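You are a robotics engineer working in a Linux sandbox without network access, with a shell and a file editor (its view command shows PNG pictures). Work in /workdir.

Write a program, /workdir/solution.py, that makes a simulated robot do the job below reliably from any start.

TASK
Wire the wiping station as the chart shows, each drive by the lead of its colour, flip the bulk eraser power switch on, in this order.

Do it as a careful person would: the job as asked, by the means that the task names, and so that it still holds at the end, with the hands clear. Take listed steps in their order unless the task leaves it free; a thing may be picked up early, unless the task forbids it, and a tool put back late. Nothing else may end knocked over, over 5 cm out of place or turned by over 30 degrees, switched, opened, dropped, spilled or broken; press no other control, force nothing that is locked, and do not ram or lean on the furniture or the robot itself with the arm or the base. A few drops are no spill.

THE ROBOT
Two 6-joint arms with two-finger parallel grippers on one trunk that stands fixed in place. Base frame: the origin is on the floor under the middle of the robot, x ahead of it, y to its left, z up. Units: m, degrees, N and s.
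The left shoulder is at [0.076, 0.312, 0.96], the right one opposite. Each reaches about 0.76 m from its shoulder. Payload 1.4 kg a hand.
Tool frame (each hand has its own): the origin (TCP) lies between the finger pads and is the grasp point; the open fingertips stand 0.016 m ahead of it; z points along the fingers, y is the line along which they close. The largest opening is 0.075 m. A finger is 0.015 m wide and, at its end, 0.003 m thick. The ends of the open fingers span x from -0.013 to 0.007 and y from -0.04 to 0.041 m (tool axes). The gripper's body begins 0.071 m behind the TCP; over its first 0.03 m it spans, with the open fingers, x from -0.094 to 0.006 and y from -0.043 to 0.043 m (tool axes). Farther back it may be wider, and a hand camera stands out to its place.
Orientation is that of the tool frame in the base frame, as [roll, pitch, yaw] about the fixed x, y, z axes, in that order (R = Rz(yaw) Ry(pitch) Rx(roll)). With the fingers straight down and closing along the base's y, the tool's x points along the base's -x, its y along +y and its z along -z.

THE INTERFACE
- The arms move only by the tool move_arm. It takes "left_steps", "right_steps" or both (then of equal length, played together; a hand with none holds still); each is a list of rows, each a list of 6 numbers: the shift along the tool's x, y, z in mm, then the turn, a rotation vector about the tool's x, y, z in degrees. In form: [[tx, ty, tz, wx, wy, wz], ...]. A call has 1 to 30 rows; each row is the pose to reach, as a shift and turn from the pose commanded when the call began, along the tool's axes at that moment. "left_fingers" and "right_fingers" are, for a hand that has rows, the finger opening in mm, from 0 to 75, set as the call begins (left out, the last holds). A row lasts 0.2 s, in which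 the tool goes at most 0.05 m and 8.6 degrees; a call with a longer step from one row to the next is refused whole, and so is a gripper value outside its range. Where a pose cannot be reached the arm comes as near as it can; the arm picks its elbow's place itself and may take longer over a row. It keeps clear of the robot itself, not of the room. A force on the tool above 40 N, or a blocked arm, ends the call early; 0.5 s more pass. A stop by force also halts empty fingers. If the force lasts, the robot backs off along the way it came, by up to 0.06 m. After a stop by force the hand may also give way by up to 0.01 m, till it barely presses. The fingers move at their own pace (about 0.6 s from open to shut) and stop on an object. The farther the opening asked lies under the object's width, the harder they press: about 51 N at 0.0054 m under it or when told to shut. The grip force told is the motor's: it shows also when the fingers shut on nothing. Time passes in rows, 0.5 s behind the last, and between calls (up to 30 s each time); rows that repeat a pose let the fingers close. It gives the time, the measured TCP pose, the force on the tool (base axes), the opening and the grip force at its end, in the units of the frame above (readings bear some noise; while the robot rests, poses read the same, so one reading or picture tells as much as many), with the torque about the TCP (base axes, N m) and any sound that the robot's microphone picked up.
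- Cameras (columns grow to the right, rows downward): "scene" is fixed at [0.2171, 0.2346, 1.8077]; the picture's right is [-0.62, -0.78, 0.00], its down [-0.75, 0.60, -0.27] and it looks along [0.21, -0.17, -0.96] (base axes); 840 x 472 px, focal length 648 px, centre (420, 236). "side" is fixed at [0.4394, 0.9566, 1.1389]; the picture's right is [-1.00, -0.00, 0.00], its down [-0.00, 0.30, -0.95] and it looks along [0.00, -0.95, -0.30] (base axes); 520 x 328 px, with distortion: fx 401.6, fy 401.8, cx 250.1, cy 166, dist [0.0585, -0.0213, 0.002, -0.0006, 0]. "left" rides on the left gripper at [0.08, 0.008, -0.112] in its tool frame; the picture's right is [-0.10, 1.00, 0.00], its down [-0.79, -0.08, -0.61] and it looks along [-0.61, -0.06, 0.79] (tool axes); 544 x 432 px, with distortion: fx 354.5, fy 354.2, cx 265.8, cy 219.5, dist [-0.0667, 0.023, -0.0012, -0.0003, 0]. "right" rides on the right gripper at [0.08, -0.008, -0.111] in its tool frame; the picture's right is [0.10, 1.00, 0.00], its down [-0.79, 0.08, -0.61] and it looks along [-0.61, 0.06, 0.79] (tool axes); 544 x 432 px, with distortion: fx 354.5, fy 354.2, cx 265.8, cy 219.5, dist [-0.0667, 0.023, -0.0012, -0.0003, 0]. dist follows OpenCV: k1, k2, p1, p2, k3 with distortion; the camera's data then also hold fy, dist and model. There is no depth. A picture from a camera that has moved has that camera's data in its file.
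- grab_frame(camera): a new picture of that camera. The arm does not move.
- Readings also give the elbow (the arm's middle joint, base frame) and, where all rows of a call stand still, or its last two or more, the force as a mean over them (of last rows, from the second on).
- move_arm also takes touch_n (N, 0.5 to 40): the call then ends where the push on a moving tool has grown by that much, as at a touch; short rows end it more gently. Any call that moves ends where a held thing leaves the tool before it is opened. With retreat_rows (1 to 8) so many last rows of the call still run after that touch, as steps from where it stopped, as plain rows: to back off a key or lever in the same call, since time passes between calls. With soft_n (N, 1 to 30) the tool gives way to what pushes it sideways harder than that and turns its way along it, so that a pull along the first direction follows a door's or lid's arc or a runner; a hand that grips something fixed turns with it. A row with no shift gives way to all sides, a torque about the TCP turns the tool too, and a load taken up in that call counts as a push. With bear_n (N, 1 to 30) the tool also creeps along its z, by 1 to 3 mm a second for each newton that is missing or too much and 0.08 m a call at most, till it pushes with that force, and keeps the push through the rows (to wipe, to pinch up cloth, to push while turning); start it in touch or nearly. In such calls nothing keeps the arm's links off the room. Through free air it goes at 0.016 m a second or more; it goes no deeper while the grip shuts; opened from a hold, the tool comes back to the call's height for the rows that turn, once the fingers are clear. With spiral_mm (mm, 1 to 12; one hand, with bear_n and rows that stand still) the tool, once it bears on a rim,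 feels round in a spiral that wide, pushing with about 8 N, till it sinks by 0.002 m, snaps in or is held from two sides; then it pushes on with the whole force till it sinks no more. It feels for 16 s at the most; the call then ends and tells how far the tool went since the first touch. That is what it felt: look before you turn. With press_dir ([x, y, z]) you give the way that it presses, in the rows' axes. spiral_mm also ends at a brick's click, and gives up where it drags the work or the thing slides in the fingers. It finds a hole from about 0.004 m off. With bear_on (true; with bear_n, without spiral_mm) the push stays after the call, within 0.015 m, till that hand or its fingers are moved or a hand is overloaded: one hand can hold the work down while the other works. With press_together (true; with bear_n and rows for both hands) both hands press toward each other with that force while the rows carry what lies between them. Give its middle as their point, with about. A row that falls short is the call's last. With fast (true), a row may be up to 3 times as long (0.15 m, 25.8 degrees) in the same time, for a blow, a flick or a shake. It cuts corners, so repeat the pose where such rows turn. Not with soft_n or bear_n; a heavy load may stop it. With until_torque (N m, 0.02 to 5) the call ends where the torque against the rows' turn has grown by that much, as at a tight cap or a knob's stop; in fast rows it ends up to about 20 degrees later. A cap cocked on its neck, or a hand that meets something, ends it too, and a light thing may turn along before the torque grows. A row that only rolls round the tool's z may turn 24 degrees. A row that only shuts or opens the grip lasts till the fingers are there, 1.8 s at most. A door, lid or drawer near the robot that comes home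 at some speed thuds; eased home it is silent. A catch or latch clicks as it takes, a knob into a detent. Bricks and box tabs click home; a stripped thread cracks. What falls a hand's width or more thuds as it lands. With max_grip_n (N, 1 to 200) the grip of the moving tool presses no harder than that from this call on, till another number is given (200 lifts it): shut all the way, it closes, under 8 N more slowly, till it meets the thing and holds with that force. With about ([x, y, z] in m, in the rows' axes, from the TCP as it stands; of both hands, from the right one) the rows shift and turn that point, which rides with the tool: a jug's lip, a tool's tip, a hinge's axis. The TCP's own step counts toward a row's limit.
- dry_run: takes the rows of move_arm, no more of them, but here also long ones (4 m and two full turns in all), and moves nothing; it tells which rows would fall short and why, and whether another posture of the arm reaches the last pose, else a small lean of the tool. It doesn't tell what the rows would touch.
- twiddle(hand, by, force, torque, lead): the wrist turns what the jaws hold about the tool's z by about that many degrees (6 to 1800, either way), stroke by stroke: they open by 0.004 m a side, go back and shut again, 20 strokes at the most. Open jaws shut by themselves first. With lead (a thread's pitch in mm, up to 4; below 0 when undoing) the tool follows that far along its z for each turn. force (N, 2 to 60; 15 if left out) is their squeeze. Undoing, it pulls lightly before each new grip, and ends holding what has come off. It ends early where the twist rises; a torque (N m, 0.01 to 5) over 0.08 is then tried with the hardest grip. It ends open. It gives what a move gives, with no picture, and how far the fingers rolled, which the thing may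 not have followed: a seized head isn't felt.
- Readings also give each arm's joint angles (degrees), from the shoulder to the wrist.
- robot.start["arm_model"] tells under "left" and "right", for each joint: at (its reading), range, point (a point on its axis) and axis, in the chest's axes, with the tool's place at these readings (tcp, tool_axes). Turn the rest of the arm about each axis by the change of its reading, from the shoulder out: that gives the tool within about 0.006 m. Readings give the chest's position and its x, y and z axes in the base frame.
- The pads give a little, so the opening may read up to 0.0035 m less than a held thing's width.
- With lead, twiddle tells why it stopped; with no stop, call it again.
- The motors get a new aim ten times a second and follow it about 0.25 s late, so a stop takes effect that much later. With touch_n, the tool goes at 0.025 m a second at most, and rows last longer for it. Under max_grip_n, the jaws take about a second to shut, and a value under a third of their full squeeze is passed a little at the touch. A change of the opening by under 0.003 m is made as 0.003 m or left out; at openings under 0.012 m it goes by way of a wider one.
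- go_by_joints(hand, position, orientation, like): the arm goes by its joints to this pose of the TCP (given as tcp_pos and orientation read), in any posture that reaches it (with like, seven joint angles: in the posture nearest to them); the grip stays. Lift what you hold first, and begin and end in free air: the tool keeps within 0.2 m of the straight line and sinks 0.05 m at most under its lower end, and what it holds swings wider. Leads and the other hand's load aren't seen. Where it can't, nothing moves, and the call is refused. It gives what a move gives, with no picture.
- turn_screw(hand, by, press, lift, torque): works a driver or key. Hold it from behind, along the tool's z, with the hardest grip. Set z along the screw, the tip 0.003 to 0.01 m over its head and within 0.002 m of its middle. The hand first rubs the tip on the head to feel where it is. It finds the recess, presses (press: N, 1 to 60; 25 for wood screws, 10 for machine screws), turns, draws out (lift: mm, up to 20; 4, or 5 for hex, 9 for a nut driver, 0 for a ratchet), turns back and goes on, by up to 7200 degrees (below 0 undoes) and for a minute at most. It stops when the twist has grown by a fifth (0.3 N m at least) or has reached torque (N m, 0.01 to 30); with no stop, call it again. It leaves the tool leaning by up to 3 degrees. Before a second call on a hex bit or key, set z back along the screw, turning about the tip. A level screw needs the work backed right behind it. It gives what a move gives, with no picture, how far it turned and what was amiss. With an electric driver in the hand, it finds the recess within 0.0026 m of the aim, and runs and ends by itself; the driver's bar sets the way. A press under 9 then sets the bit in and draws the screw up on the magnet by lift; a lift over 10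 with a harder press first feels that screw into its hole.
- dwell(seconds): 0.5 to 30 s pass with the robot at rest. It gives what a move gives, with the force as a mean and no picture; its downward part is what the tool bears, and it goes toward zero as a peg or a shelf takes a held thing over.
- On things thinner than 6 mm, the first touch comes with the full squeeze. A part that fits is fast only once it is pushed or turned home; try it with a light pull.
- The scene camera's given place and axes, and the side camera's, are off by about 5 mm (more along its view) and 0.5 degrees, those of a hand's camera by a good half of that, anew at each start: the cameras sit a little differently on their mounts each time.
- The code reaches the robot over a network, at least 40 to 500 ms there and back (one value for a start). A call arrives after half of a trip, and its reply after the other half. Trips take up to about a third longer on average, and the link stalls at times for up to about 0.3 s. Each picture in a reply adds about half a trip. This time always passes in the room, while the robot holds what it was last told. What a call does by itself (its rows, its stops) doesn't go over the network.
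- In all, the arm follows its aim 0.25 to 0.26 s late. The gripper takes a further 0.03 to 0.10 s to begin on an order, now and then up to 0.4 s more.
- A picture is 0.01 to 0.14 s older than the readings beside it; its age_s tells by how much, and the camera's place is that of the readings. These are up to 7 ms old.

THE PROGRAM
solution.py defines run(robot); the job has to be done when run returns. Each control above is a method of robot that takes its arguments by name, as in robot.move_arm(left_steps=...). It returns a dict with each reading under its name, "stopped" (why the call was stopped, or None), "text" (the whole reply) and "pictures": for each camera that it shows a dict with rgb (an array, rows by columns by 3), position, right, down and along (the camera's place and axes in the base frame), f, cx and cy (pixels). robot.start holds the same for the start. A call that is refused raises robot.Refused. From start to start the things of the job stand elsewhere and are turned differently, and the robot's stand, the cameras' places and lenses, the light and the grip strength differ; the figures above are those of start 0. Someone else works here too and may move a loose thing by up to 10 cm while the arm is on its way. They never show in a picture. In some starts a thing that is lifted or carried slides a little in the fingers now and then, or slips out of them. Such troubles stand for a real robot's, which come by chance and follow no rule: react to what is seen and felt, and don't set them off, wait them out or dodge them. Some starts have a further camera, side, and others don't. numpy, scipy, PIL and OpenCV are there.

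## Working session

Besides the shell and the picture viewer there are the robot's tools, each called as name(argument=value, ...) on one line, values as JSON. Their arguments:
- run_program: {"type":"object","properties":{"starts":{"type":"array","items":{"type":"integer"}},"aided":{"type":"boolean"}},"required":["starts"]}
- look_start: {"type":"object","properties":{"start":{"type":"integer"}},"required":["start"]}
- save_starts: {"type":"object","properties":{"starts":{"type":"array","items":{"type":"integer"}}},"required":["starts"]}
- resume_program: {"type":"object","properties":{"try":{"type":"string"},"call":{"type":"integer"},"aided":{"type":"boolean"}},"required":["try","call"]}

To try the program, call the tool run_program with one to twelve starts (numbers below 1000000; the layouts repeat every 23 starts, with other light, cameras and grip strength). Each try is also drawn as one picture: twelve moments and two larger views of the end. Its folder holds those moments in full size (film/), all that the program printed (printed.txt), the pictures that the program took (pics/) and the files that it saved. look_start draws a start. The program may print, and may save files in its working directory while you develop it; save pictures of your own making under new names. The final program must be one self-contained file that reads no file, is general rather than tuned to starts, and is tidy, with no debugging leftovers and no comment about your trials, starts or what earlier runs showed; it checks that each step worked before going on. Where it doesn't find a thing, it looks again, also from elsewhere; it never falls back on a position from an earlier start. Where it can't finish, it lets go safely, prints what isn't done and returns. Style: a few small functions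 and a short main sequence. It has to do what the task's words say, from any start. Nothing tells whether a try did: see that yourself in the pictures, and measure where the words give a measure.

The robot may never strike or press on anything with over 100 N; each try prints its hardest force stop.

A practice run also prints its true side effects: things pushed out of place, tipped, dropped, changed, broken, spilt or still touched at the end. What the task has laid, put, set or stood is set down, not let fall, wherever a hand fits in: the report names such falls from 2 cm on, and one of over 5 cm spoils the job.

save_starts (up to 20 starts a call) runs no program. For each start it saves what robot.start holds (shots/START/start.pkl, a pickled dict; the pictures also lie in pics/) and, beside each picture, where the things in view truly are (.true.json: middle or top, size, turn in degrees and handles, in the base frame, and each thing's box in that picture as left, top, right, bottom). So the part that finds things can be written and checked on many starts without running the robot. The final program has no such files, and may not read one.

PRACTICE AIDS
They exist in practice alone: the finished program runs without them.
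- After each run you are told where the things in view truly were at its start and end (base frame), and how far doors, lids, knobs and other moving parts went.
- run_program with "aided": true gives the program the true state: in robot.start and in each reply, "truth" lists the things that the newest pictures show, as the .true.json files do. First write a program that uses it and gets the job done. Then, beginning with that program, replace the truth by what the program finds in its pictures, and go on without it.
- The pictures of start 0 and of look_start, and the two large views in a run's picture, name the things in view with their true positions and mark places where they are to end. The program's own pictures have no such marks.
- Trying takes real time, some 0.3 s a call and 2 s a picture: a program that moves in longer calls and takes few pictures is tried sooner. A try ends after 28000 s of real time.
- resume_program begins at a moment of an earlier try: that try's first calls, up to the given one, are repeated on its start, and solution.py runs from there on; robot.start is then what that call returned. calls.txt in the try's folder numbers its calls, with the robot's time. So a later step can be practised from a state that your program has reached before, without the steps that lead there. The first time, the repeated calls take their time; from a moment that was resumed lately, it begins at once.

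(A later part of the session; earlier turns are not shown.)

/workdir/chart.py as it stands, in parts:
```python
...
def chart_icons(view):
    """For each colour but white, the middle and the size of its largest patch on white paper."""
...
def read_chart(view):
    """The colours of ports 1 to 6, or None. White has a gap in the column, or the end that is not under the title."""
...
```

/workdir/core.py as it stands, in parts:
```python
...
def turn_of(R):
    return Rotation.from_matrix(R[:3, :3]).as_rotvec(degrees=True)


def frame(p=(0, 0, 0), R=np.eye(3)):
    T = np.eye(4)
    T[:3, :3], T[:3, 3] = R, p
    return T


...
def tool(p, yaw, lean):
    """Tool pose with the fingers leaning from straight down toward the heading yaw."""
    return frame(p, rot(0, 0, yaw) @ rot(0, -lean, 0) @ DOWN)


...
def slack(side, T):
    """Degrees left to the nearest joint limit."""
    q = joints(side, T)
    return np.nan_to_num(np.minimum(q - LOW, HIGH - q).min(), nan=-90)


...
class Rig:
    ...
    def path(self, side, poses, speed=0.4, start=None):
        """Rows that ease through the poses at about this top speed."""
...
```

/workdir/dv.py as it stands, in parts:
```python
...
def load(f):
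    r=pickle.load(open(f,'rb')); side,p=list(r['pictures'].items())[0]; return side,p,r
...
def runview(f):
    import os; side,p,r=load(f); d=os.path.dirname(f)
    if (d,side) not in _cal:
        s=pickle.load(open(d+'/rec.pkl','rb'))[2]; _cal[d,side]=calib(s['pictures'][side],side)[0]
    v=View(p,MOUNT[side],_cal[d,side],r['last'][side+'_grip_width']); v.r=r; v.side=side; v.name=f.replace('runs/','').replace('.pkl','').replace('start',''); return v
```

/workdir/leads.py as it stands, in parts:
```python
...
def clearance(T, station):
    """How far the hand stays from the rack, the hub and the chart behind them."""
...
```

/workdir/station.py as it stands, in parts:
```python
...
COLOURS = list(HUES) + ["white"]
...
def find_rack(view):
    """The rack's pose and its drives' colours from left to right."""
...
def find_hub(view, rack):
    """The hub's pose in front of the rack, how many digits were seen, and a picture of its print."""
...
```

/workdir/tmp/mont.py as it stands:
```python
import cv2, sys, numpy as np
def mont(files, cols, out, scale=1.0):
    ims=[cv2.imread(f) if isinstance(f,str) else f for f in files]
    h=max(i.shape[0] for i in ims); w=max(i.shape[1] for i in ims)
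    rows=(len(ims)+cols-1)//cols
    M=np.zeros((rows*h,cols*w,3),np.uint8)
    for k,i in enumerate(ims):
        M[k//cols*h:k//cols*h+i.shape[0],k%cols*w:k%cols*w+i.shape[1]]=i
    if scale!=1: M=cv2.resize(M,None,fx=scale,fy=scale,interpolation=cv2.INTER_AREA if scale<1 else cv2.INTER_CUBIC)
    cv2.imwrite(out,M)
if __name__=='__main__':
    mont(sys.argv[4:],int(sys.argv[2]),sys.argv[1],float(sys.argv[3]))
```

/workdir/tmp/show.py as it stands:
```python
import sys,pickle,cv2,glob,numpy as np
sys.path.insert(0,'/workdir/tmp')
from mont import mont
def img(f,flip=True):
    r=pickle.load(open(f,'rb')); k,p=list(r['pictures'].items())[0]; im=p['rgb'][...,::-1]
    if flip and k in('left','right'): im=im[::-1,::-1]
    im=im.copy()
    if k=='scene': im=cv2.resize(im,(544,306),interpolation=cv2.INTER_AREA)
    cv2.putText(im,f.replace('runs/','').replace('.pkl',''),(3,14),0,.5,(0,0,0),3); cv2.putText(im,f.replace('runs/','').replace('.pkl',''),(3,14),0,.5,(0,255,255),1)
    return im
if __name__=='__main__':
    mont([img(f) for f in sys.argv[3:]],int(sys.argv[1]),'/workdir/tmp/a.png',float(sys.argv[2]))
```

View /workdir/runs/019_start4/film.png

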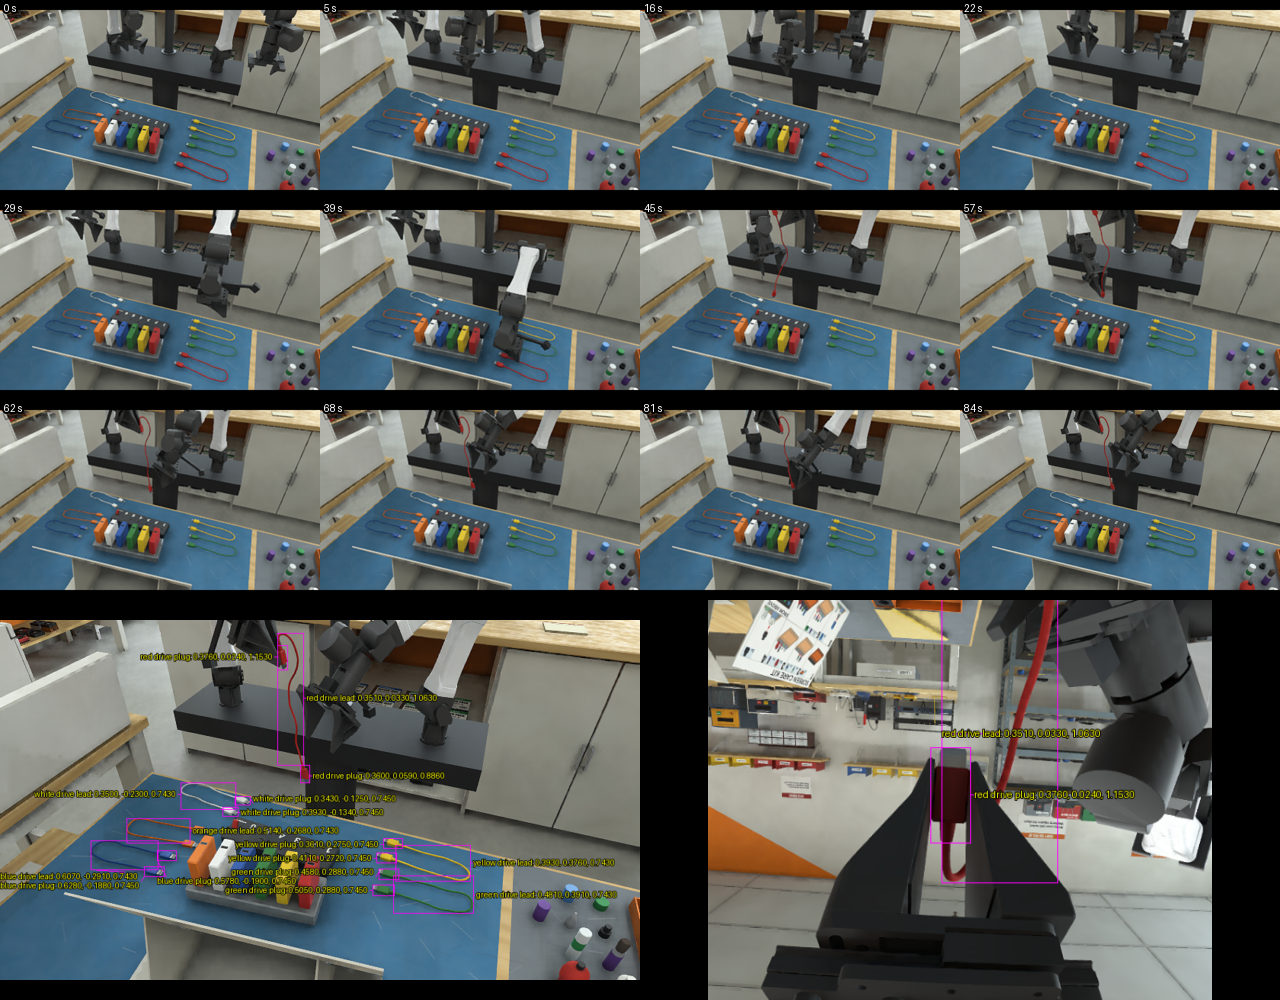

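```bash
cd /workdir && python3 tmp/show.py 3 1 runs/019_start4/p056* runs/019_start4/p059* runs/019_start4/p063* runs/019_start4/p067* runs/019_start4/p073* runs/019_start4/p084* && ls runs/019_start4/film && grep '#' runs/019_start4/log.txt | sed -n 30,50p
```

```text
00_0s.png
01_5s.png
02_16s.png
03_22s.png
04_29s.png
05_39s.png
06_45s.png
07_57s.png
08_62s.png
09_68s.png
10_81s.png
11_84s.png
  #46 move t=45.0 (221s) l:[0.3842, 0.0327, 1.1686] w=0.0021 F=[-3.5, 3.5, -3.6] r:[0.3334, -0.0563, 0.9315] w=0.0749 F=[0.1, -1.1, 2.8]  
  #47 move t=45.7 (227s) r:[0.3343, -0.0555, 0.9314] w=0.0749 F=[1.2, 0.4, 2.4]  
  #49 move t=47.5 (243s) r:[0.3993, -0.024, 0.9215] w=0.0749 F=[-3.9, -1.7, 0.7]  
  #51 move t=48.9 (255s) r:[0.3831, -0.065, 0.9175] w=0.0749 F=[2.6, 2.1, -0.9]  
  #53 move t=50.7 (271s) r:[0.3537, -0.0155, 0.9071] w=0.0749 F=[3.6, 2.4, -0.1]  
  #55 move t=51.9 (282s) r:[0.3615, -0.0124, 0.9122] w=0.0749 F=[-1.3, -1.0, -3.2]  
  #57 move t=55.7 (310s) r:[0.3891, 0.0155, 0.8576] w=0.0499 F=[-0.4, 0.1, -2.1]  
  #58 move t=56.9 (318s) r:[0.3891, 0.0156, 0.8577] w=0.0161 F=[-0.6, 0.4, 0.5]  
  #60 move t=59.7 (342s) l:[0.3773, 0.0992, 0.9971] w=0.0021 F=[-0.4, 0.6, 0.6] r:[0.3814, 0.0116, 1.1547] w=0.0161 F=[-6.2, -0.8, -5.1]  
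  #61 move t=60.9 (351s) l:[0.3792, 0.0997, 0.9964] w=0.0749 F=[0.0, 1.2, 1.1]  
  #62 move t=61.8 (358s) l:[0.393, 0.1258, 0.9578] w=0.0749 F=[-4.6, 1.6, -2.2]  
  #64 move t=63.8 (374s) l:[0.3503, 0.0677, 0.9172] w=0.0749 F=[3.8, -1.2, -0.4]  
  #66 move t=65.2 (387s) l:[0.3406, 0.1125, 0.922] w=0.0749 F=[3.1, -3.7, 1.0]  
  #68 move t=67.7 (406s) l:[0.2905, 0.0676, 0.9408] w=0.0749 F=[-0.9, 2.5, 0.3]  
  #70 move t=68.9 (414s) l:[0.3078, 0.0797, 0.9457] w=0.0749 F=[1.8, -4.1, 1.6]  
  #72 move t=70.4 (424s) l:[0.3175, 0.097, 0.9443] w=0.0749 F=[2.4, -3.7, 1.8]  
  #74 move t=71.8 (432s) l:[0.3269, 0.1081, 0.9468] w=0.0749 F=[-4.0, 1.0, -1.9]  
  #76 move t=73.8 (444s) l:[0.3051, 0.0808, 0.9532] w=0.0749 F=[0.4, 0.3, 2.5]  
  #78 move t=75.2 (453s) l:[0.313, 0.1002, 0.943] w=0.0749 F=[1.6, -2.1, 0.7]  
  #80 move t=76.8 (462s) l:[0.2963, 0.0822, 0.9397] w=0.0749 F=[-0.3, 3.4, -0.8]  
  #82 move t=80.6 (485s) l:[0.3412, 0.0632, 0.8844] w=0.0499 F=[-0.5, 0.7, -0.9]  
```

View /workdir/tmp/a.png

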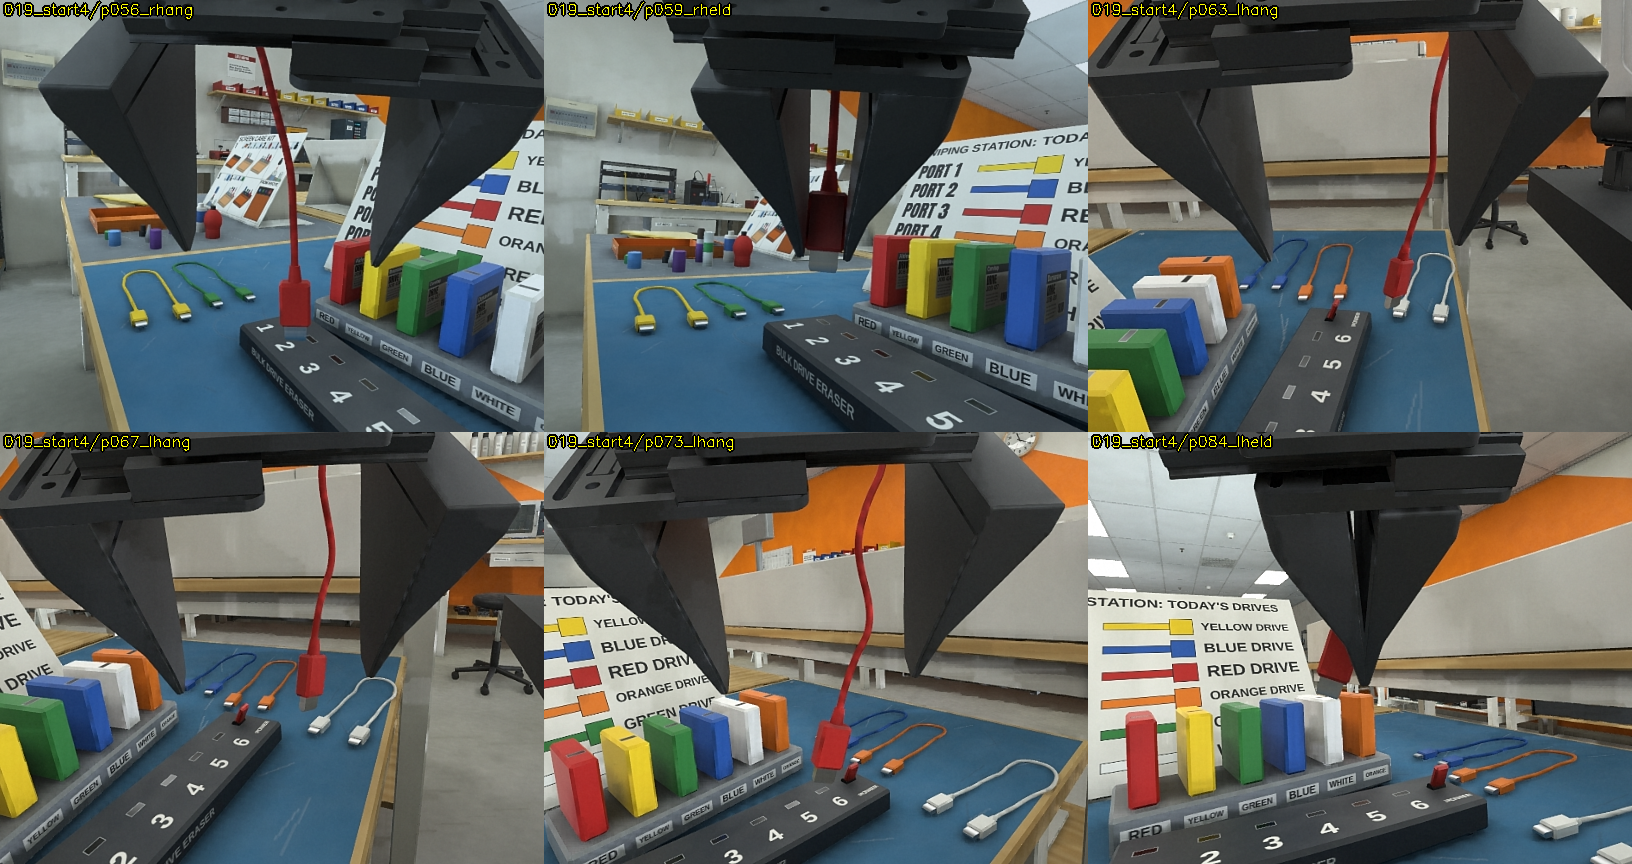

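View /workdir/runs/019_start4/film/09_68s.png

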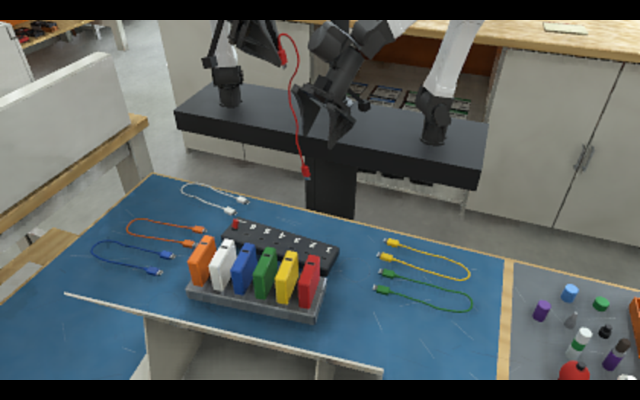

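```bash
cd /workdir
ls shots/4 shots/4/pics 2>/dev/null | head -20; python3 - <<'E'
import json,glob
f=glob.glob('/workdir/shots/4/**/*scene*.true.json',recursive=True)[0]
d=json.load(open(f)); d=d['things'] if isinstance(d,dict) else d
for t in d[:30]: print({k:v for k,v in t.items() if k not in('box',)})
E
```

```text
shots/4:
pics
start.pkl

shots/4/pics:
000_left.json
000_left.png
000_left.true.json
000_right.json
000_right.png
000_right.true.json
000_scene.json
000_scene.png
000_scene.true.json
000_side.json
000_side.png
000_side.true.json
{'name': 'red drive lead', 'centre': [0.599, 0.374, 0.743], 'corners': [[0.621, 0.439, 0.742], [0.582, 0.438, 0.742], [0.566, 0.294, 0.745], [0.616, 0.289, 0.745]], 'top_z': 0.745}
{'name': 'red drive plug', 'centre': [0.564, 0.275, 0.745], 'size': [0.017, 0.01, 0.043], 'yaw': 174.0, 'tilt': 90, 'foot_top_z': [0.74, 0.75]}
{'name': 'red drive plug', 'centre': [0.614, 0.27, 0.745], 'size': [0.017, 0.01, 0.043], 'yaw': 174.0, 'tilt': 90, 'foot_top_z': [0.74, 0.75]}
{'name': 'yellow drive lead', 'centre': [0.393, 0.376, 0.743], 'corners': [[0.413, 0.443, 0.742], [0.385, 0.446, 0.742], [0.362, 0.295, 0.745], [0.412, 0.292, 0.745]], 'top_z': 0.745}
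{'name': 'yellow drive plug', 'centre': [0.361, 0.275, 0.745], 'size': [0.017, 0.01, 0.043], 'yaw': 176.0, 'tilt': 90, 'foot_top_z': [0.74, 0.75]}
{'name': 'yellow drive plug', 'centre': [0.411, 0.272, 0.745], 'size': [0.017, 0.01, 0.043], 'yaw': 176.0, 'tilt': 90, 'foot_top_z': [0.74, 0.75]}
{'name': 'green drive lead', 'centre': [0.481, 0.391, 0.743], 'corners': [[0.507, 0.308, 0.745], [0.496, 0.457, 0.742], [0.459, 0.458, 0.742], [0.457, 0.308, 0.745]], 'top_z': 0.745}
{'name': 'green drive plug', 'centre': [0.458, 0.288, 0.745], 'size': [0.017, 0.01, 0.043], 'yaw': -180.0, 'tilt': 90, 'foot_top_z': [0.74, 0.75]}
{'name': 'green drive plug', 'centre': [0.508, 0.289, 0.745], 'size': [0.017, 0.01, 0.043], 'yaw': -180.0, 'tilt': 90, 'foot_top_z': [0.74, 0.75]}
{'name': 'blue drive lead', 'centre': [0.607, -0.291, 0.743], 'corners': [[0.625, -0.357, 0.742], [0.628, -0.207, 0.745], [0.578, -0.21, 0.745], [0.594, -0.361, 0.742]], 'top_z': 0.745}
{'name': 'blue drive plug', 'centre': [0.578, -0.19, 0.745], 'size': [0.017, 0.01, 0.043], 'yaw': 3.0, 'tilt': 90, 'foot_top_z': [0.74, 0.75]}
{'name': 'blue drive plug', 'centre': [0.628, -0.188, 0.745], 'size': [0.017, 0.01, 0.043], 'yaw': 3.0, 'tilt': 90, 'foot_top_z': [0.74, 0.75]}
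{'name': 'white drive lead', 'centre': [0.35, -0.23, 0.743], 'corners': [[0.389, -0.153, 0.745], [0.34, -0.144, 0.745], [0.325, -0.292, 0.742], [0.359, -0.299, 0.742]], 'top_z': 0.745}
{'name': 'white drive plug', 'centre': [0.343, -0.125, 0.745], 'size': [0.017, 0.01, 0.043], 'yaw': -10.0, 'tilt': 90, 'foot_top_z': [0.74, 0.75]}
{'name': 'white drive plug', 'centre': [0.393, -0.134, 0.745], 'size': [0.017, 0.01, 0.043], 'yaw': -10.0, 'tilt': 90, 'foot_top_z': [0.74, 0.75]}
{'name': 'orange drive lead', 'centre': [0.514, -0.268, 0.743], 'corners': [[0.538, -0.33, 0.742], [0.531, -0.183, 0.745], [0.481, -0.188, 0.745], [0.5, -0.336, 0.742]], 'top_z': 0.745}
```

```bash
cd /workdir && cat > tmp/r1.py <<'E'
import sys; sys.path.insert(0,'/workdir')
from leads import *
import json,glob
np.set_printoptions(precision=3,suppress=True,linewidth=170)
def things(n):
    d=json.load(open(f'/workdir/shots/{n}/pics/000_scene.true.json')); return d['things'] if isinstance(d,dict) else d
if __name__=='__main__':
  print([ (t['name'],t.get('centre'),t.get('yaw')) for t in things(4) if 'plug' not in t['name'] and 'lead' not in t['name']])
  for n in range(23):
    th=things(n); out=[]
    for c in COLOURS:
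        P=[t for t in th if t['name']==c+' drive plug']
        out.append(c[0]+':'+' '.join(f"{t['centre'][0]:.2f},{t['centre'][1]:.2f},{(t['yaw']+90+180)%360-180:.0f}" for t in P[:1]))
    print(n,*out)
E
python3 tmp/r1.py
```

```text
[]
0 r:0.57,0.26,-74 o: y:0.38,0.29,-82 g:0.38,0.20,-88 b:0.45,-0.24,90 w:0.37,-0.17,94
1 r:0.46,0.31,-82 o: y:0.36,0.23,-90 g:0.47,0.24,-91 b:0.61,-0.10,73 w:0.38,-0.20,97
2 r:0.64,0.26,-116 o: y:0.35,0.11,-65 g:0.49,0.23,-63 b:0.46,-0.22,91 w:0.34,-0.09,92
3 r:0.54,0.32,-90 o: y:0.35,0.25,-105 g:0.45,0.30,-69 b:0.59,-0.14,120 w:0.35,-0.17,95
4 r:0.56,0.28,-96 o: y:0.36,0.28,-94 g:0.46,0.29,-90 b:0.58,-0.19,93 w:0.34,-0.12,80
5 r:0.62,0.27,-83 o: y:0.37,0.30,-105 g:0.47,0.27,-91 b:0.57,-0.17,92 w:0.39,-0.17,82
6 r:0.64,0.23,-84 o: y:0.37,0.22,-92 g:0.50,0.28,-71 b:0.64,-0.12,75 w:0.39,-0.16,79
7 r:0.57,0.25,-107 o: y:0.36,0.28,-70 g:0.45,0.29,-87 b:0.58,-0.14,66 w:0.36,-0.17,91
8 r:0.59,0.28,-88 o: y:0.39,0.28,-66 g:0.49,0.25,-74 b:0.58,-0.22,109 w:0.38,-0.15,97
9 r:0.57,0.27,-88 o: y:0.38,0.23,-76 g:0.48,0.28,-96 b:0.61,-0.14,69 w:0.35,-0.13,89
10 r:0.58,0.26,-89 o: y:0.34,0.19,-82 g:0.40,0.28,-78 b:0.62,-0.17,73 w:0.37,-0.12,68
11 r:0.61,0.25,-125 o: y:0.35,0.24,-118 g:0.51,0.23,-90 b:0.58,-0.21,83 w:0.38,-0.18,73
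12 r:0.59,0.26,-90 o: y:0.38,0.23,-74 g:0.48,0.24,-69 b:0.57,-0.12,94 w:0.37,-0.13,75
13 r:0.56,0.24,-83 o: y:0.36,0.27,-100 g:0.47,0.29,-87 b:0.45,-0.24,95 w:0.37,-0.11,67
14 r:0.64,0.25,-83 o: y:0.38,0.28,-115 g:0.49,0.29,-105 b:0.56,-0.20,92 w:0.35,-0.17,61
15 r:0.69,0.21,-56 o: y:0.35,0.25,-77 g:0.46,0.22,-62 b:0.62,-0.16,81 w:0.36,-0.18,82
16 r:0.63,0.27,-93 o: y:0.39,0.28,-69 g:0.50,0.27,-104 b:0.59,-0.18,65 w:0.38,-0.20,101
17 r:0.55,0.31,-91 o: y:0.35,0.27,-63 g:0.45,0.23,-72 b:0.57,-0.22,112 w:0.39,-0.14,70
18 r:0.61,0.25,-79 o: y:0.39,0.23,-57 g:0.49,0.23,-74 b:0.60,-0.17,72 w:0.36,-0.19,101
19 r:0.58,0.26,-82 o: y:0.38,0.26,-110 g:0.48,0.29,-103 b:0.58,-0.21,111 w:0.36,-0.14,60
20 r:0.58,0.29,-93 o: y:0.38,0.24,-70 g:0.49,0.27,-109 b:0.59,-0.20,98 w:0.37,-0.14,80
21 r:0.50,0.32,-87 o: y:0.38,0.26,-109 g:0.51,0.26,-95 b:0.60,-0.16,78 w:0.38,-0.15,86
22 r:0.65,0.25,-115 o: y:0.35,0.26,-95 g:0.50,0.26,-102 b:0.63,-0.13,101 w:0.39,-0.16,92
```

```bash
cd /workdir && ls runs/017_start0 | head -30; cat > tmp/r2.py <<'E'
import sys; sys.path.insert(0,'/workdir'); sys.path.insert(0,'/workdir/tmp')
from r1 import *
from dv import *
import os
ST={}
if os.path.exists('tmp/st.pkl'): ST=pickle.load(open('tmp/st.pkl','rb'))
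else:
  for n in range(12):
    v=runview(glob.glob(f'runs/017_start{n}/p*_lS2.pkl')[0]); rack,o,q=find_rack(v); hub,d,f=find_hub(v,rack)
    dz=frame([0,0,0.845-rack[2,3]]); ST[n]=(frame(at(dz,rack[:3,3]),rot(0,0,turn_of(rack)[2])),frame(at(dz,hub[:3,3]),rot(0,0,turn_of(hub)[2])))
  pickle.dump(ST,open('tmp/st.pkl','wb'))
for n in range(12):
    th=things(n); out=[]
    for c in ('red','green','yellow','blue','white'):
        P=[t for t in th if t['name']==c+' drive plug']; plans=[]
        for t in P:
            side='left' if t['centre'][1]>0.05 else 'right'; h=t['yaw']+90+180
            for way in (0.05,0.07,0.09):
              p=np.array(t['centre'])+rot(0,0,h)@[way,0,0]; p[2]=0.74
              plans+=[((off/35)**2+lean/60+20*abs(way-.05),p,h+off,off,lean,way) for off in range(-70,71,10) for lean in range(0,41,10)]
        for cost,p,h,off,lean,way in sorted(plans,key=lambda a:a[0]):
            T=tool(p,h,lean)@frame([-0.004 if lean else 0,0,-0.016])
            if all(slack(side,S)>8 for S in (T,T@frame([0,0,-.08]),frame([0,0,-.02])@T)) and clearance(T,ST[n])>0.012:
                out.append(f"{c[0]}:{off},{lean},{way}"); break
        else: out.append(c[0]+':NONE')
    print(n,*out)
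E
python3 tmp/r2.py
```

```text
calls.txt
film
film.png
log.txt
p004_llead0.pkl
p005_rlead0.pkl
p007_llead1.pkl
p008_rlead1.pkl
p011_lchart.pkl
p013_lS2.pkl
p015_lS1.pkl
p017_lrack.pkl
p019_lhub.pkl
p022_rchart.pkl
p024_rS2.pkl
p026_rS1.pkl
p028_rrack.pkl
p030_rhub.pkl
pics
printed.txt
rec.pkl
solution.py
0 r:0,0,0.05 g:0,0,0.05 y:0,0,0.05 b:0,0,0.05 w:0,0,0.05
1 r:0,0,0.05 g:0,0,0.05 y:0,0,0.05 b:70,30,0.09 w:0,0,0.05
2 r:-30,30,0.05 g:-10,0,0.05 y:-20,0,0.05 b:0,0,0.05 w:0,0,0.05
3 r:0,0,0.05 g:0,0,0.05 y:0,0,0.05 b:20,30,0.07 w:0,0,0.05
4 r:10,0,0.05 g:0,0,0.05 y:0,0,0.05 b:-10,0,0.05 w:10,0,0.05
5 r:-20,30,0.09 g:0,0,0.05 y:0,0,0.05 b:-10,0,0.05 w:0,0,0.05
6 r:-50,30,0.09 g:0,0,0.05 y:0,0,0.05 b:60,30,0.07 w:0,0,0.05
7 r:0,20,0.09 g:0,0,0.05 y:0,0,0.05 b:20,0,0.05 w:0,0,0.05
8 r:-10,20,0.09 g:0,0,0.05 y:0,0,0.05 b:10,20,0.05 w:0,0,0.05
9 r:0,0,0.05 g:0,0,0.05 y:0,0,0.05 b:10,0,0.09 w:0,0,0.05
10 r:10,0,0.05 g:0,0,0.05 y:0,0,0.05 b:40,30,0.07 w:20,0,0.05
11 r:-20,30,0.05 g:0,0,0.05 y:0,0,0.05 b:0,0,0.05 w:0,0,0.05
```

```bash
cd /workdir && cat > tmp/r3.py <<'E'
import sys; sys.path.insert(0,'/workdir'); sys.path.insert(0,'/workdir/tmp')
from r1 import *
from dv import *
ST=pickle.load(open('tmp/st.pkl','rb'))
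print([ (ST[n][0][:2,3].round(3)) for n in ST])
for n in range(23):
    th=things(n); out=[]; st=ST.get(n,(frame([.58,.05,.845]),frame([.475,.06,.769])))
    for c in ('red','blue'):
      for flip in (180,0):
        P=[t for t in th if t['name']==c+' drive plug']; plans=[]
        for t in P:
            side='left' if t['centre'][1]>0.05 else 'right'; h=t['yaw']+90+180
            for way in (0.05,0.07,0.09,0.11,0.13):
              p=np.array(t['centre'])+rot(0,0,h)@[way,0,0]; p[2]=0.74
              plans+=[((off/35)**2+abs(lean)/60+10*abs(way-.06),p,h+180-flip+off,off,lean,way) for off in range(-50,51,10) for lean in range(0,46,5)]
        for cost,p,h,off,lean,way in sorted(plans,key=lambda a:a[0]):
            T=tool(p,h,lean)@frame([-0.004 if lean else 0,0,-0.016])
            if all(slack(side,S)>8 for S in (T,T@frame([0,0,-.06]),frame([0,0,-.02])@T)) and clearance(T,st)>0.012:
                out.append(f"{c[0]}{'R' if flip else 'F'}:{off:3d},{lean:2d},{way}"); break
        else: out.append(c[0]+':NONE         ')
    print(f'{n:2d}',*out,sep='  ')
E
python3 tmp/r3.py; python3 - <<'E'
import cv2
im=cv2.imread('/workdir/runs/019_start4/film/05_39s.png'); cv2.imwrite('/workdir/tmp/a.png',cv2.resize(im[130:360,330:560],None,fx=3,fy=3,interpolation=cv2.INTER_CUBIC))
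E
```

```text
[array([0.593, 0.051]), array([0.566, 0.066]), array([0.585, 0.035]), array([0.569, 0.066]), array([0.589, 0.047]), array([0.579, 0.049]), array([0.583, 0.046]), array([0.556, 0.047]), array([0.579, 0.08 ]), array([0.592, 0.071]), array([0.575, 0.08 ]), array([0.563, 0.025])]
 0  rR:  0, 0,0.05  rF:  0, 0,0.05  bR:  0, 0,0.05  bF:  0, 0,0.05
 1  rR:  0, 0,0.05  rF:  0, 0,0.05  bR: 10, 0,0.11  bF:  0,20,0.07
 2  rR:-20,40,0.07  r:NONE           bR:  0, 0,0.05  bF:  0, 0,0.05
 3  rR:  0, 0,0.05  rF:  0, 0,0.05  bR: 20,25,0.07  bF:-40,35,0.05
 4  rR:  0, 0,0.05  rF:  0, 0,0.05  bR:  0, 0,0.05  bF: 10, 0,0.05
 5  rR:-20,30,0.09  rF: 20,25,0.05  bR:  0, 0,0.05  bF:  0, 0,0.07
 6  rR:-30,30,0.11  rF: 20,35,0.05  bR: 40,25,0.13  bF:-10,30,0.05
 7  rR:  0,20,0.09  rF:  0, 0,0.05  bR: 10, 0,0.07  bF: 10, 0,0.07
 8  rR: 20, 0,0.05  rF:-10, 0,0.05  bR:  0,20,0.05  bF:-30,20,0.05
 9  rR:  0, 0,0.05  rF:  0, 0,0.05  bR: 10, 0,0.07  bF:  0,15,0.07
10  rR: 10, 0,0.05  rF:  0, 0,0.07  bR:  0, 0,0.09  bF:  0,20,0.05
11  rR:-10,25,0.05  r:NONE           bR:  0, 0,0.05  bF:  0, 0,0.07
12  rR: 20, 0,0.05  rF:-10, 0,0.05  bR:-10, 0,0.05  bF:-10,15,0.05
13  rR:  0, 0,0.05  rF:  0, 0,0.05  bR:  0, 0,0.05  bF:  0, 0,0.05
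14  rR:-30,30,0.09  rF: 20,35,0.05  bR:  0, 0,0.05  bF:  0, 0,0.05
15  r:NONE           rF: 10,30,0.07  bR: 30,25,0.11  bF:-10,25,0.05
16  rR:-20,35,0.09  rF: 30,35,0.05  bR: 10, 0,0.05  bF: 10, 0,0.07
17  rR:  0, 0,0.05  rF:  0, 0,0.05  bR:  0,15,0.05  bF:  0, 0,0.05
18  rR:-20,25,0.09  rF: 10,20,0.05  bR: 10, 0,0.07  bF:  0,10,0.07
19  rR:  0, 0,0.05  rF:  0, 0,0.05  bR:  0,20,0.05  bF:-30,25,0.05
20  rR:  0,15,0.05  rF:  0, 0,0.05  bR: 10,25,0.05  bF: 20, 0,0.05
21  rR:  0, 0,0.05  rF:  0, 0,0.05  bR:  0, 0,0.05  bF:  0,15,0.05
22  rR:-20,40,0.09  r:NONE           bR: 30,35,0.11  bF:-30,40,0.05
```

```bash
cd /workdir && for s in 2 7; do echo == $s; sed -n '/^plan/,$p' runs/019_start$s/log.txt | cut -c1-200; done; echo; for s in 5 6; do grep -v '^  #' runs/019_start$s/log.txt | cut -c1-170 | sed -n '/^chart/,/CAUGHT/p' | grep -v survey; done;  python3 tmp/show.py 4 0.8 runs/019_start2/p*hover* runs/019_start2/p*up* runs/019_start7/p*hover* runs/019_start7/p*up* runs/019_start[3456]/p*up*
```

```text
== 2
plan green [0.475  0.291  0.7642] 0.048 0.046134893 (np.float64(0.040000000000000036), np.float64(-60.54827536603888), 0)
  #34 move t=41.4 (153s) l:[0.4742, 0.2961, 0.8557] w=0.0751 F=[0.3, 1.3, 0.5]  
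plan green [0.468  0.282  0.7642] 0.048 0.046134893 (np.float64(0.21684739183827414), np.float64(-60.54810539903238), 0) height 0.7482402679516025 off [-0.0103 -0.013   0.0913]
  #36 move t=43.0 (160s) l:[0.4656, 0.286, 0.7964] w=0.0281 F=[-0.5, 0.4, -0.2]  
  #37 move t=44.2 (166s) l:[0.4715, 0.285, 0.7715] w=0.0281 F=[0.6, 1.0, 1.9]  
  #38 move t=45.2 (169s) l:[0.4741, 0.2847, 0.7655] w=0.0281 F=[0.1, 0.4, 1.7]  
  #39 move t=46.2 (172s) l:[0.4746, 0.2847, 0.7583] w=0.0281 F=[1.4, 0.9, 2.6]  
  #40 move t=47.1 (179s) l:[0.4748, 0.2847, 0.7573] w=0.0281 F=[1.3, 1.1, 6.2]  
plan green [0.47   0.277  0.7573] 0.048 0.04753489 (np.float64(0.14033176515818285), np.float64(-60.55150094394155), 0) height 0.7412729217354375 off [-0.0043 -0.0083 -0.0001]
  #41 move t=48.1 (186s) l:[0.4636, 0.2838, 0.7651] w=0.0281 F=[-0.8, 0.2, -3.1]  
  #42 move t=49.3 (191s) l:[0.4702, 0.2818, 0.7635] w=0.0281 F=[-4.9, 0.9, 0.6]  
  #43 move t=50.3 (197s) l:[0.473, 0.2812, 0.7583] w=0.0281 F=[-1.6, 0.9, 2.6]  
  #44 move t=51.3 (204s) l:[0.4735, 0.2813, 0.757] w=0.0281 F=[-2.0, 1.1, 6.2]  
plan green [0.47  0.277 0.757] 0.048 0.04753489 (np.float64(0.08093578217283959), np.float64(-60.551500943941534), 0) height 0.7410019738802934 off [-0.002  -0.0054 -0.0001]
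  #45 move t=52.8 (215s) l:[0.4683, 0.2803, 0.7581] w=0.0 F=[1.9, -0.5, 4.9]  
  #46 move t=54.2 (224s) l:[0.4693, 0.2799, 0.7969] w=0.0 F=[1.1, 0.4, -1.2]  
pinched 0.0
== 7
plan orange [ 0.497  -0.236   0.7694] 0.048 0.037347294 (np.float64(0.040000000000000036), np.float64(95.71059313749964), 0)
  #34 move t=38.8 (146s) r:[0.4914, -0.2392, 0.8558] w=0.0749 F=[-0.1, 0.0, 1.0]  
plan orange [ 0.499  -0.232   0.7694] 0.048 0.037347294 (np.float64(0.12077747210701767), np.float64(97.1250163489018), 0) height 0.7533747777834208 off [-0.0086 -0.01    0.0861]
  #36 move t=40.8 (154s) r:[0.4999, -0.2332, 0.8008] w=0.0283 F=[-0.4, -0.6, 1.4]  
  #37 move t=42.0 (158s) r:[0.5014, -0.2326, 0.7775] w=0.0283 F=[-0.2, -0.2, 1.4]  
  #38 move t=42.9 (161s) r:[0.504, -0.2321, 0.7717] w=0.0283 F=[-0.6, 0.6, 2.6]  
  #39 move t=43.9 (165s) r:[0.5041, -0.2324, 0.7635] w=0.0283 F=[0.2, 0.1, 1.7]  
  #40 move t=44.8 (170s) r:[0.505, -0.2318, 0.7593] w=0.0283 F=[-0.5, -0.3, 5.8]  
  #41 move t=45.7 (177s) r:[0.5047, -0.2317, 0.7585] w=0.0283 F=[-2.5, -0.1, 7.4]  
plan orange [ 0.498  -0.232   0.7585] 0.054000000000000006 0.037347294 (np.float64(0.19955113307176747), np.float64(95.71059313749964), 0) height 0.742467685771606 off [-0.0006  0.0071 -0.0001]
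  #42 move t=46.9 (186s) r:[0.4924, -0.235, 0.7657] w=0.0283 F=[0.7, 0.1, -3.3]  
  #43 move t=48.0 (192s) r:[0.5004, -0.2329, 0.7641] w=0.0283 F=[1.2, -0.1, 1.6]  
  #44 move t=49.0 (196s) r:[0.5044, -0.2319, 0.7612] w=0.0283 F=[-1.2, -1.0, 2.8]  
plan orange [ 0.498  -0.228   0.7612] 0.048 0.039544195 (np.float64(0.14445214215132263), np.float64(97.85900729247005), 0) height 0.7451676857716061 off [-0.0047  0.0063 -0.0001]
  #45 move t=50.5 (203s) r:[0.5027, -0.2315, 0.76] w=0.0 F=[0.9, 1.0, 1.2]  
  #46 move t=51.8 (207s) r:[0.5025, -0.2318, 0.8004] w=0.0 F=[-0.4, 0.1, -1.6]  
pinched 0.0

chart None
chart None
chart ['yellow', 'blue', 'red', 'orange', 'green', 'white']
plan orange [ 0.483  -0.228   0.7516] 0.048 0.047 (np.float64(0.040000000000000036), np.float64(94.28915332881903), 0)
plan orange [ 0.489  -0.226   0.7516] 0.048 0.047984496 (np.float64(0.1449999999999994), np.float64(95.03508467945663), 0) height 0.7355750842912671 off [-0.007  -0.0105 
plan orange [ 0.489  -0.23    0.7549] 0.048 0.0473938 (np.float64(0.1518449261827831), np.float64(95.71059313749964), 0) height 0.7388676857716061 off [ 0.0038  0.0073 -0
plan orange [ 0.489  -0.23    0.7548] 0.048 0.0473938 (np.float64(0.08348245556875078), np.float64(95.71059313749964), 0) height 0.7387665161428562 off [ 0.0015  0.0055 -
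pinched 0.002
  hang [ 0.3644 -0.0119  0.8622] -93 [1.04 1.17] 
  hang [ 0.3883 -0.0216  0.8371] -14 [0.56 0.3 ] 
  hang [0.3912 0.0314 0.8598] -46 [1.04 1.04] 
  hang [0.3907 0.0337 0.8682] -34 [1.09 1.26] 
  hang [0.3921 0.0327 0.868 ] -33 [1.1  1.18] 
CAUGHT 0.0163 [-1.5485  0.0015  1.5992] [-0.3103 -5.8821 -0.0227] [1.34 0.87] 
chart ['yellow', 'blue', 'red', 'orange', 'green', 'white']
plan yellow [0.377  0.288  0.7603] 0.048 0.043 (np.float64(0.040000000000000036), np.float64(-92.86240522611175), 0)
plan yellow [0.376  0.28   0.7603] 0.054000000000000006 0.044 (np.float64(0.20903487900563958), np.float64(-91.35186187555931), 0) height 0.7442638228930292 off [-0.0151 
plan yellow [0.376  0.276  0.7552] 0.054000000000000006 0.046 (np.float64(0.14784375125823243), np.float64(-92.86240522611175), 0) height 0.7391527151429617 off [-0.0063 
pinched 0.0019
  hang [0.4036 0.0352 0.8524] 70 [1.05 1.13] TRUE [0.404, 0.036, 0.857] y73 t5
  hang [0.4045 0.0357 0.8535] 70 [1.07 0.99] TRUE [0.4, 0.035, 0.857] y73 t4
CAUGHT 0.0163 [0.4929 0.1045 6.0145] [-0.6224  0.012   0.0213] [1.08 0.75] TRUE [0.398, 0.036, 0.858] y72 t1
```

View /workdir/tmp/a.png

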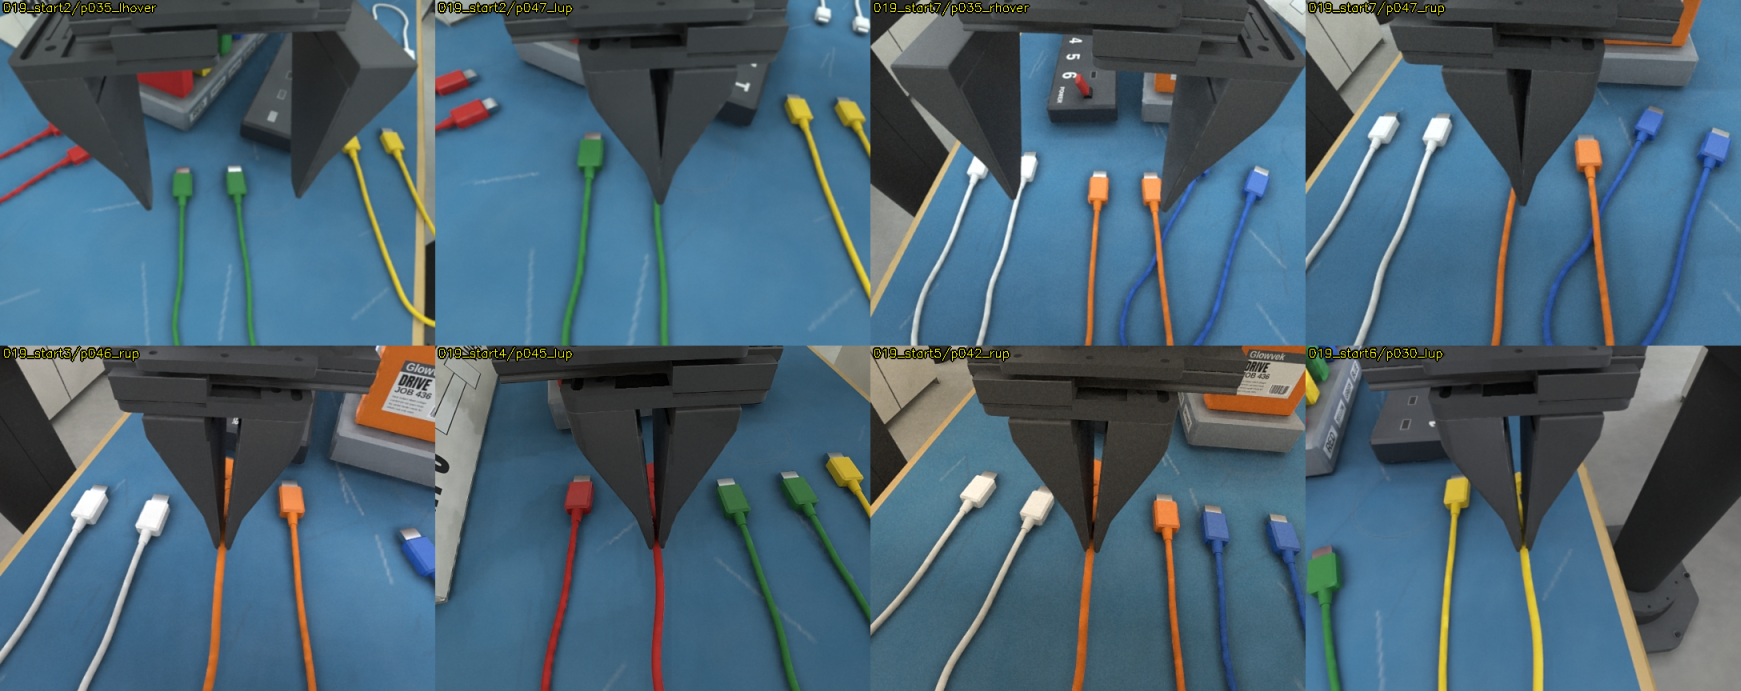

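```bash
cd /workdir && cat >> dv.py <<'E'
def merged(fa):
    import re
    n=int(re.search(r'p(\d+)_',fa).group(1)); fb=glob.glob(fa.replace(f'p{n:03d}',f'p{n+2:03d}').replace('A.pkl','B.pkl'))[0]
    shut,view=runview(fa),runview(fb)
    both,fill=shut.free*view.free>0,shut.free>view.free
    view.rgb[fill],view.free[fill]=shut.rgb[fill]*view.rgb[both].mean(0)/shut.rgb[both].mean(0),1
    return view
E
cat > tmp/c1.py <<'E'
import sys; sys.path.insert(0,'/workdir')
from dv import *
from chart import *
ims=[]
for f in sorted(glob.glob('runs/019_start*/p*chartA.pkl')):
    v=merged(f); read_chart.dbg=None; r=read_chart(v); rgb,icons=chart_icons.dbg
    print(v.name,r,read_chart.dbg,{k:tuple(int(a) for a in p) for k,p in icons.items()})
    im=np.uint8(rgb[...,::-1].clip(0,255)).copy()
    for p in icons.values(): cv2.circle(im,tuple(int(a) for a in p),3,(255,0,255),-1)
    cv2.putText(im,v.name,(3,14),0,.5,(0,255,255),1); ims.append(im)
mont(ims[:12],3,'tmp/a.png',0.9)
E
python3 tmp/c1.py
```

```text
019_0/p011_lchartB None None {'red': (378, 165), 'orange': (52, 21), 'yellow': (179, 155), 'green': (393, 227), 'blue': (371, 138)}
019_0/p015_lchartB None None {'red': (377, 170), 'orange': (62, 18), 'yellow': (183, 169), 'green': (385, 233), 'blue': (374, 142)}
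019_0/p024_rchartB None None {'red': (383, 169), 'orange': (391, 199), 'yellow': (169, 135), 'green': (398, 232), 'blue': (376, 140)}
019_0/p028_rchartB None None {'red': (385, 175), 'orange': (396, 207), 'yellow': (555, 195), 'green': (407, 241), 'blue': (375, 146)}
019_1/p011_lchartB None None {'red': (252, 168), 'orange': (125, 19), 'yellow': (256, 116), 'green': (246, 229), 'blue': (254, 141)}
019_1/p015_lchartB None None {'red': (251, 168), 'orange': (59, 18), 'yellow': (261, 115), 'green': (239, 230), 'blue': (256, 141)}
019_1/p024_rchartB None None {'red': (255, 157), 'orange': (259, 186), 'yellow': (420, 77), 'green': (262, 217), 'blue': (251, 131)}
019_1/p028_rchartB None None {'red': (252, 147), 'orange': (258, 175), 'yellow': (389, 75), 'green': (264, 206), 'blue': (245, 121)}
019_2/p011_lchartB None None {'red': (222, 142), 'orange': (221, 171), 'yellow': (34, 103), 'green': (218, 202), 'blue': (225, 115)}
019_2/p015_lchartB None None {'red': (225, 136), 'orange': (222, 164), 'yellow': (32, 108), 'green': (216, 195), 'blue': (228, 109)}
019_2/p024_rchartB None None {'red': (230, 160), 'orange': (233, 189), 'green': (237, 221), 'blue': (228, 132)}
019_2/p028_rchartB None None {'red': (227, 162), 'orange': (234, 191), 'green': (241, 223), 'blue': (222, 134)}
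019_3/p011_lchartB None None {'red': (279, 189), 'orange': (51, 30), 'yellow': (278, 131), 'green': (279, 260), 'blue': (278, 159)}
019_3/p015_lchartB None None {'red': (266, 195), 'orange': (56, 23), 'yellow': (273, 135), 'green': (256, 268), 'blue': (270, 163)}
019_3/p024_rchartB ['yellow', 'blue', 'red', 'orange', 'green', 'white'] 0.09777777777777778 {'red': (286, 176), 'orange': (290, 209), 'yellow': (281, 118), 'green': (293, 245), 'blue': (283, 146)}
019_4/p011_lchartB None None {'red': (363, 175), 'orange': (366, 207), 'yellow': (169, 163), 'green': (369, 242), 'blue': (361, 146)}
019_4/p015_lchartB None None {'red': (357, 180), 'orange': (54, 21), 'yellow': (172, 175), 'green': (353, 248), 'blue': (358, 150)}
019_4/p024_rchartB None None {'red': (377, 181), 'orange': (381, 214), 'yellow': (162, 150), 'green': (386, 250), 'blue': (373, 151)}
019_4/p028_rchartB ['yellow', 'blue', 'red', 'orange', 'green', 'white'] 0.20444444444444446 {'red': (386, 182), 'orange': (394, 216), 'yellow': (372, 124), 'green': (403, 252), 'blue': (378, 152)}
019_5/p011_lchartB None None {'red': (301, 146), 'orange': (56, 10), 'yellow': (77, 112), 'green': (297, 203), 'blue': (302, 121)}
019_5/p015_lchartB None None {'red': (308, 147), 'orange': (81, 7), 'yellow': (85, 121), 'green': (298, 204), 'blue': (311, 121)}
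019_5/p024_rchartB ['yellow', 'blue', 'red', 'orange', 'green', 'white'] 0.12148760330578512 {'red': (296, 172), 'orange': (297, 200), 'yellow': (295, 120), 'green': (297, 232), 'blue': (295, 145)}
019_6/p011_lchartB None None {'red': (340, 153), 'orange': (341, 182), 'yellow': (163, 139), 'green': (341, 213), 'blue': (340, 126)}
019_7/p011_lchartB None None {'red': (402, 176), 'orange': (402, 208), 'yellow': (196, 154), 'green': (402, 242), 'blue': (402, 147)}
019_7/p015_lchartB None None {'red': (397, 179), 'orange': (74, 15), 'yellow': (217, 157), 'green': (389, 246), 'blue': (400, 150)}
019_7/p024_rchartB None None {'red': (424, 145), 'orange': (428, 176), 'yellow': (189, 129), 'green': (431, 209), 'blue': (421, 117)}
019_7/p028_rchartB None None {'red': (547, 287), 'orange': (431, 173), 'yellow': (153, 121), 'green': (437, 206), 'blue': (420, 114)}
```

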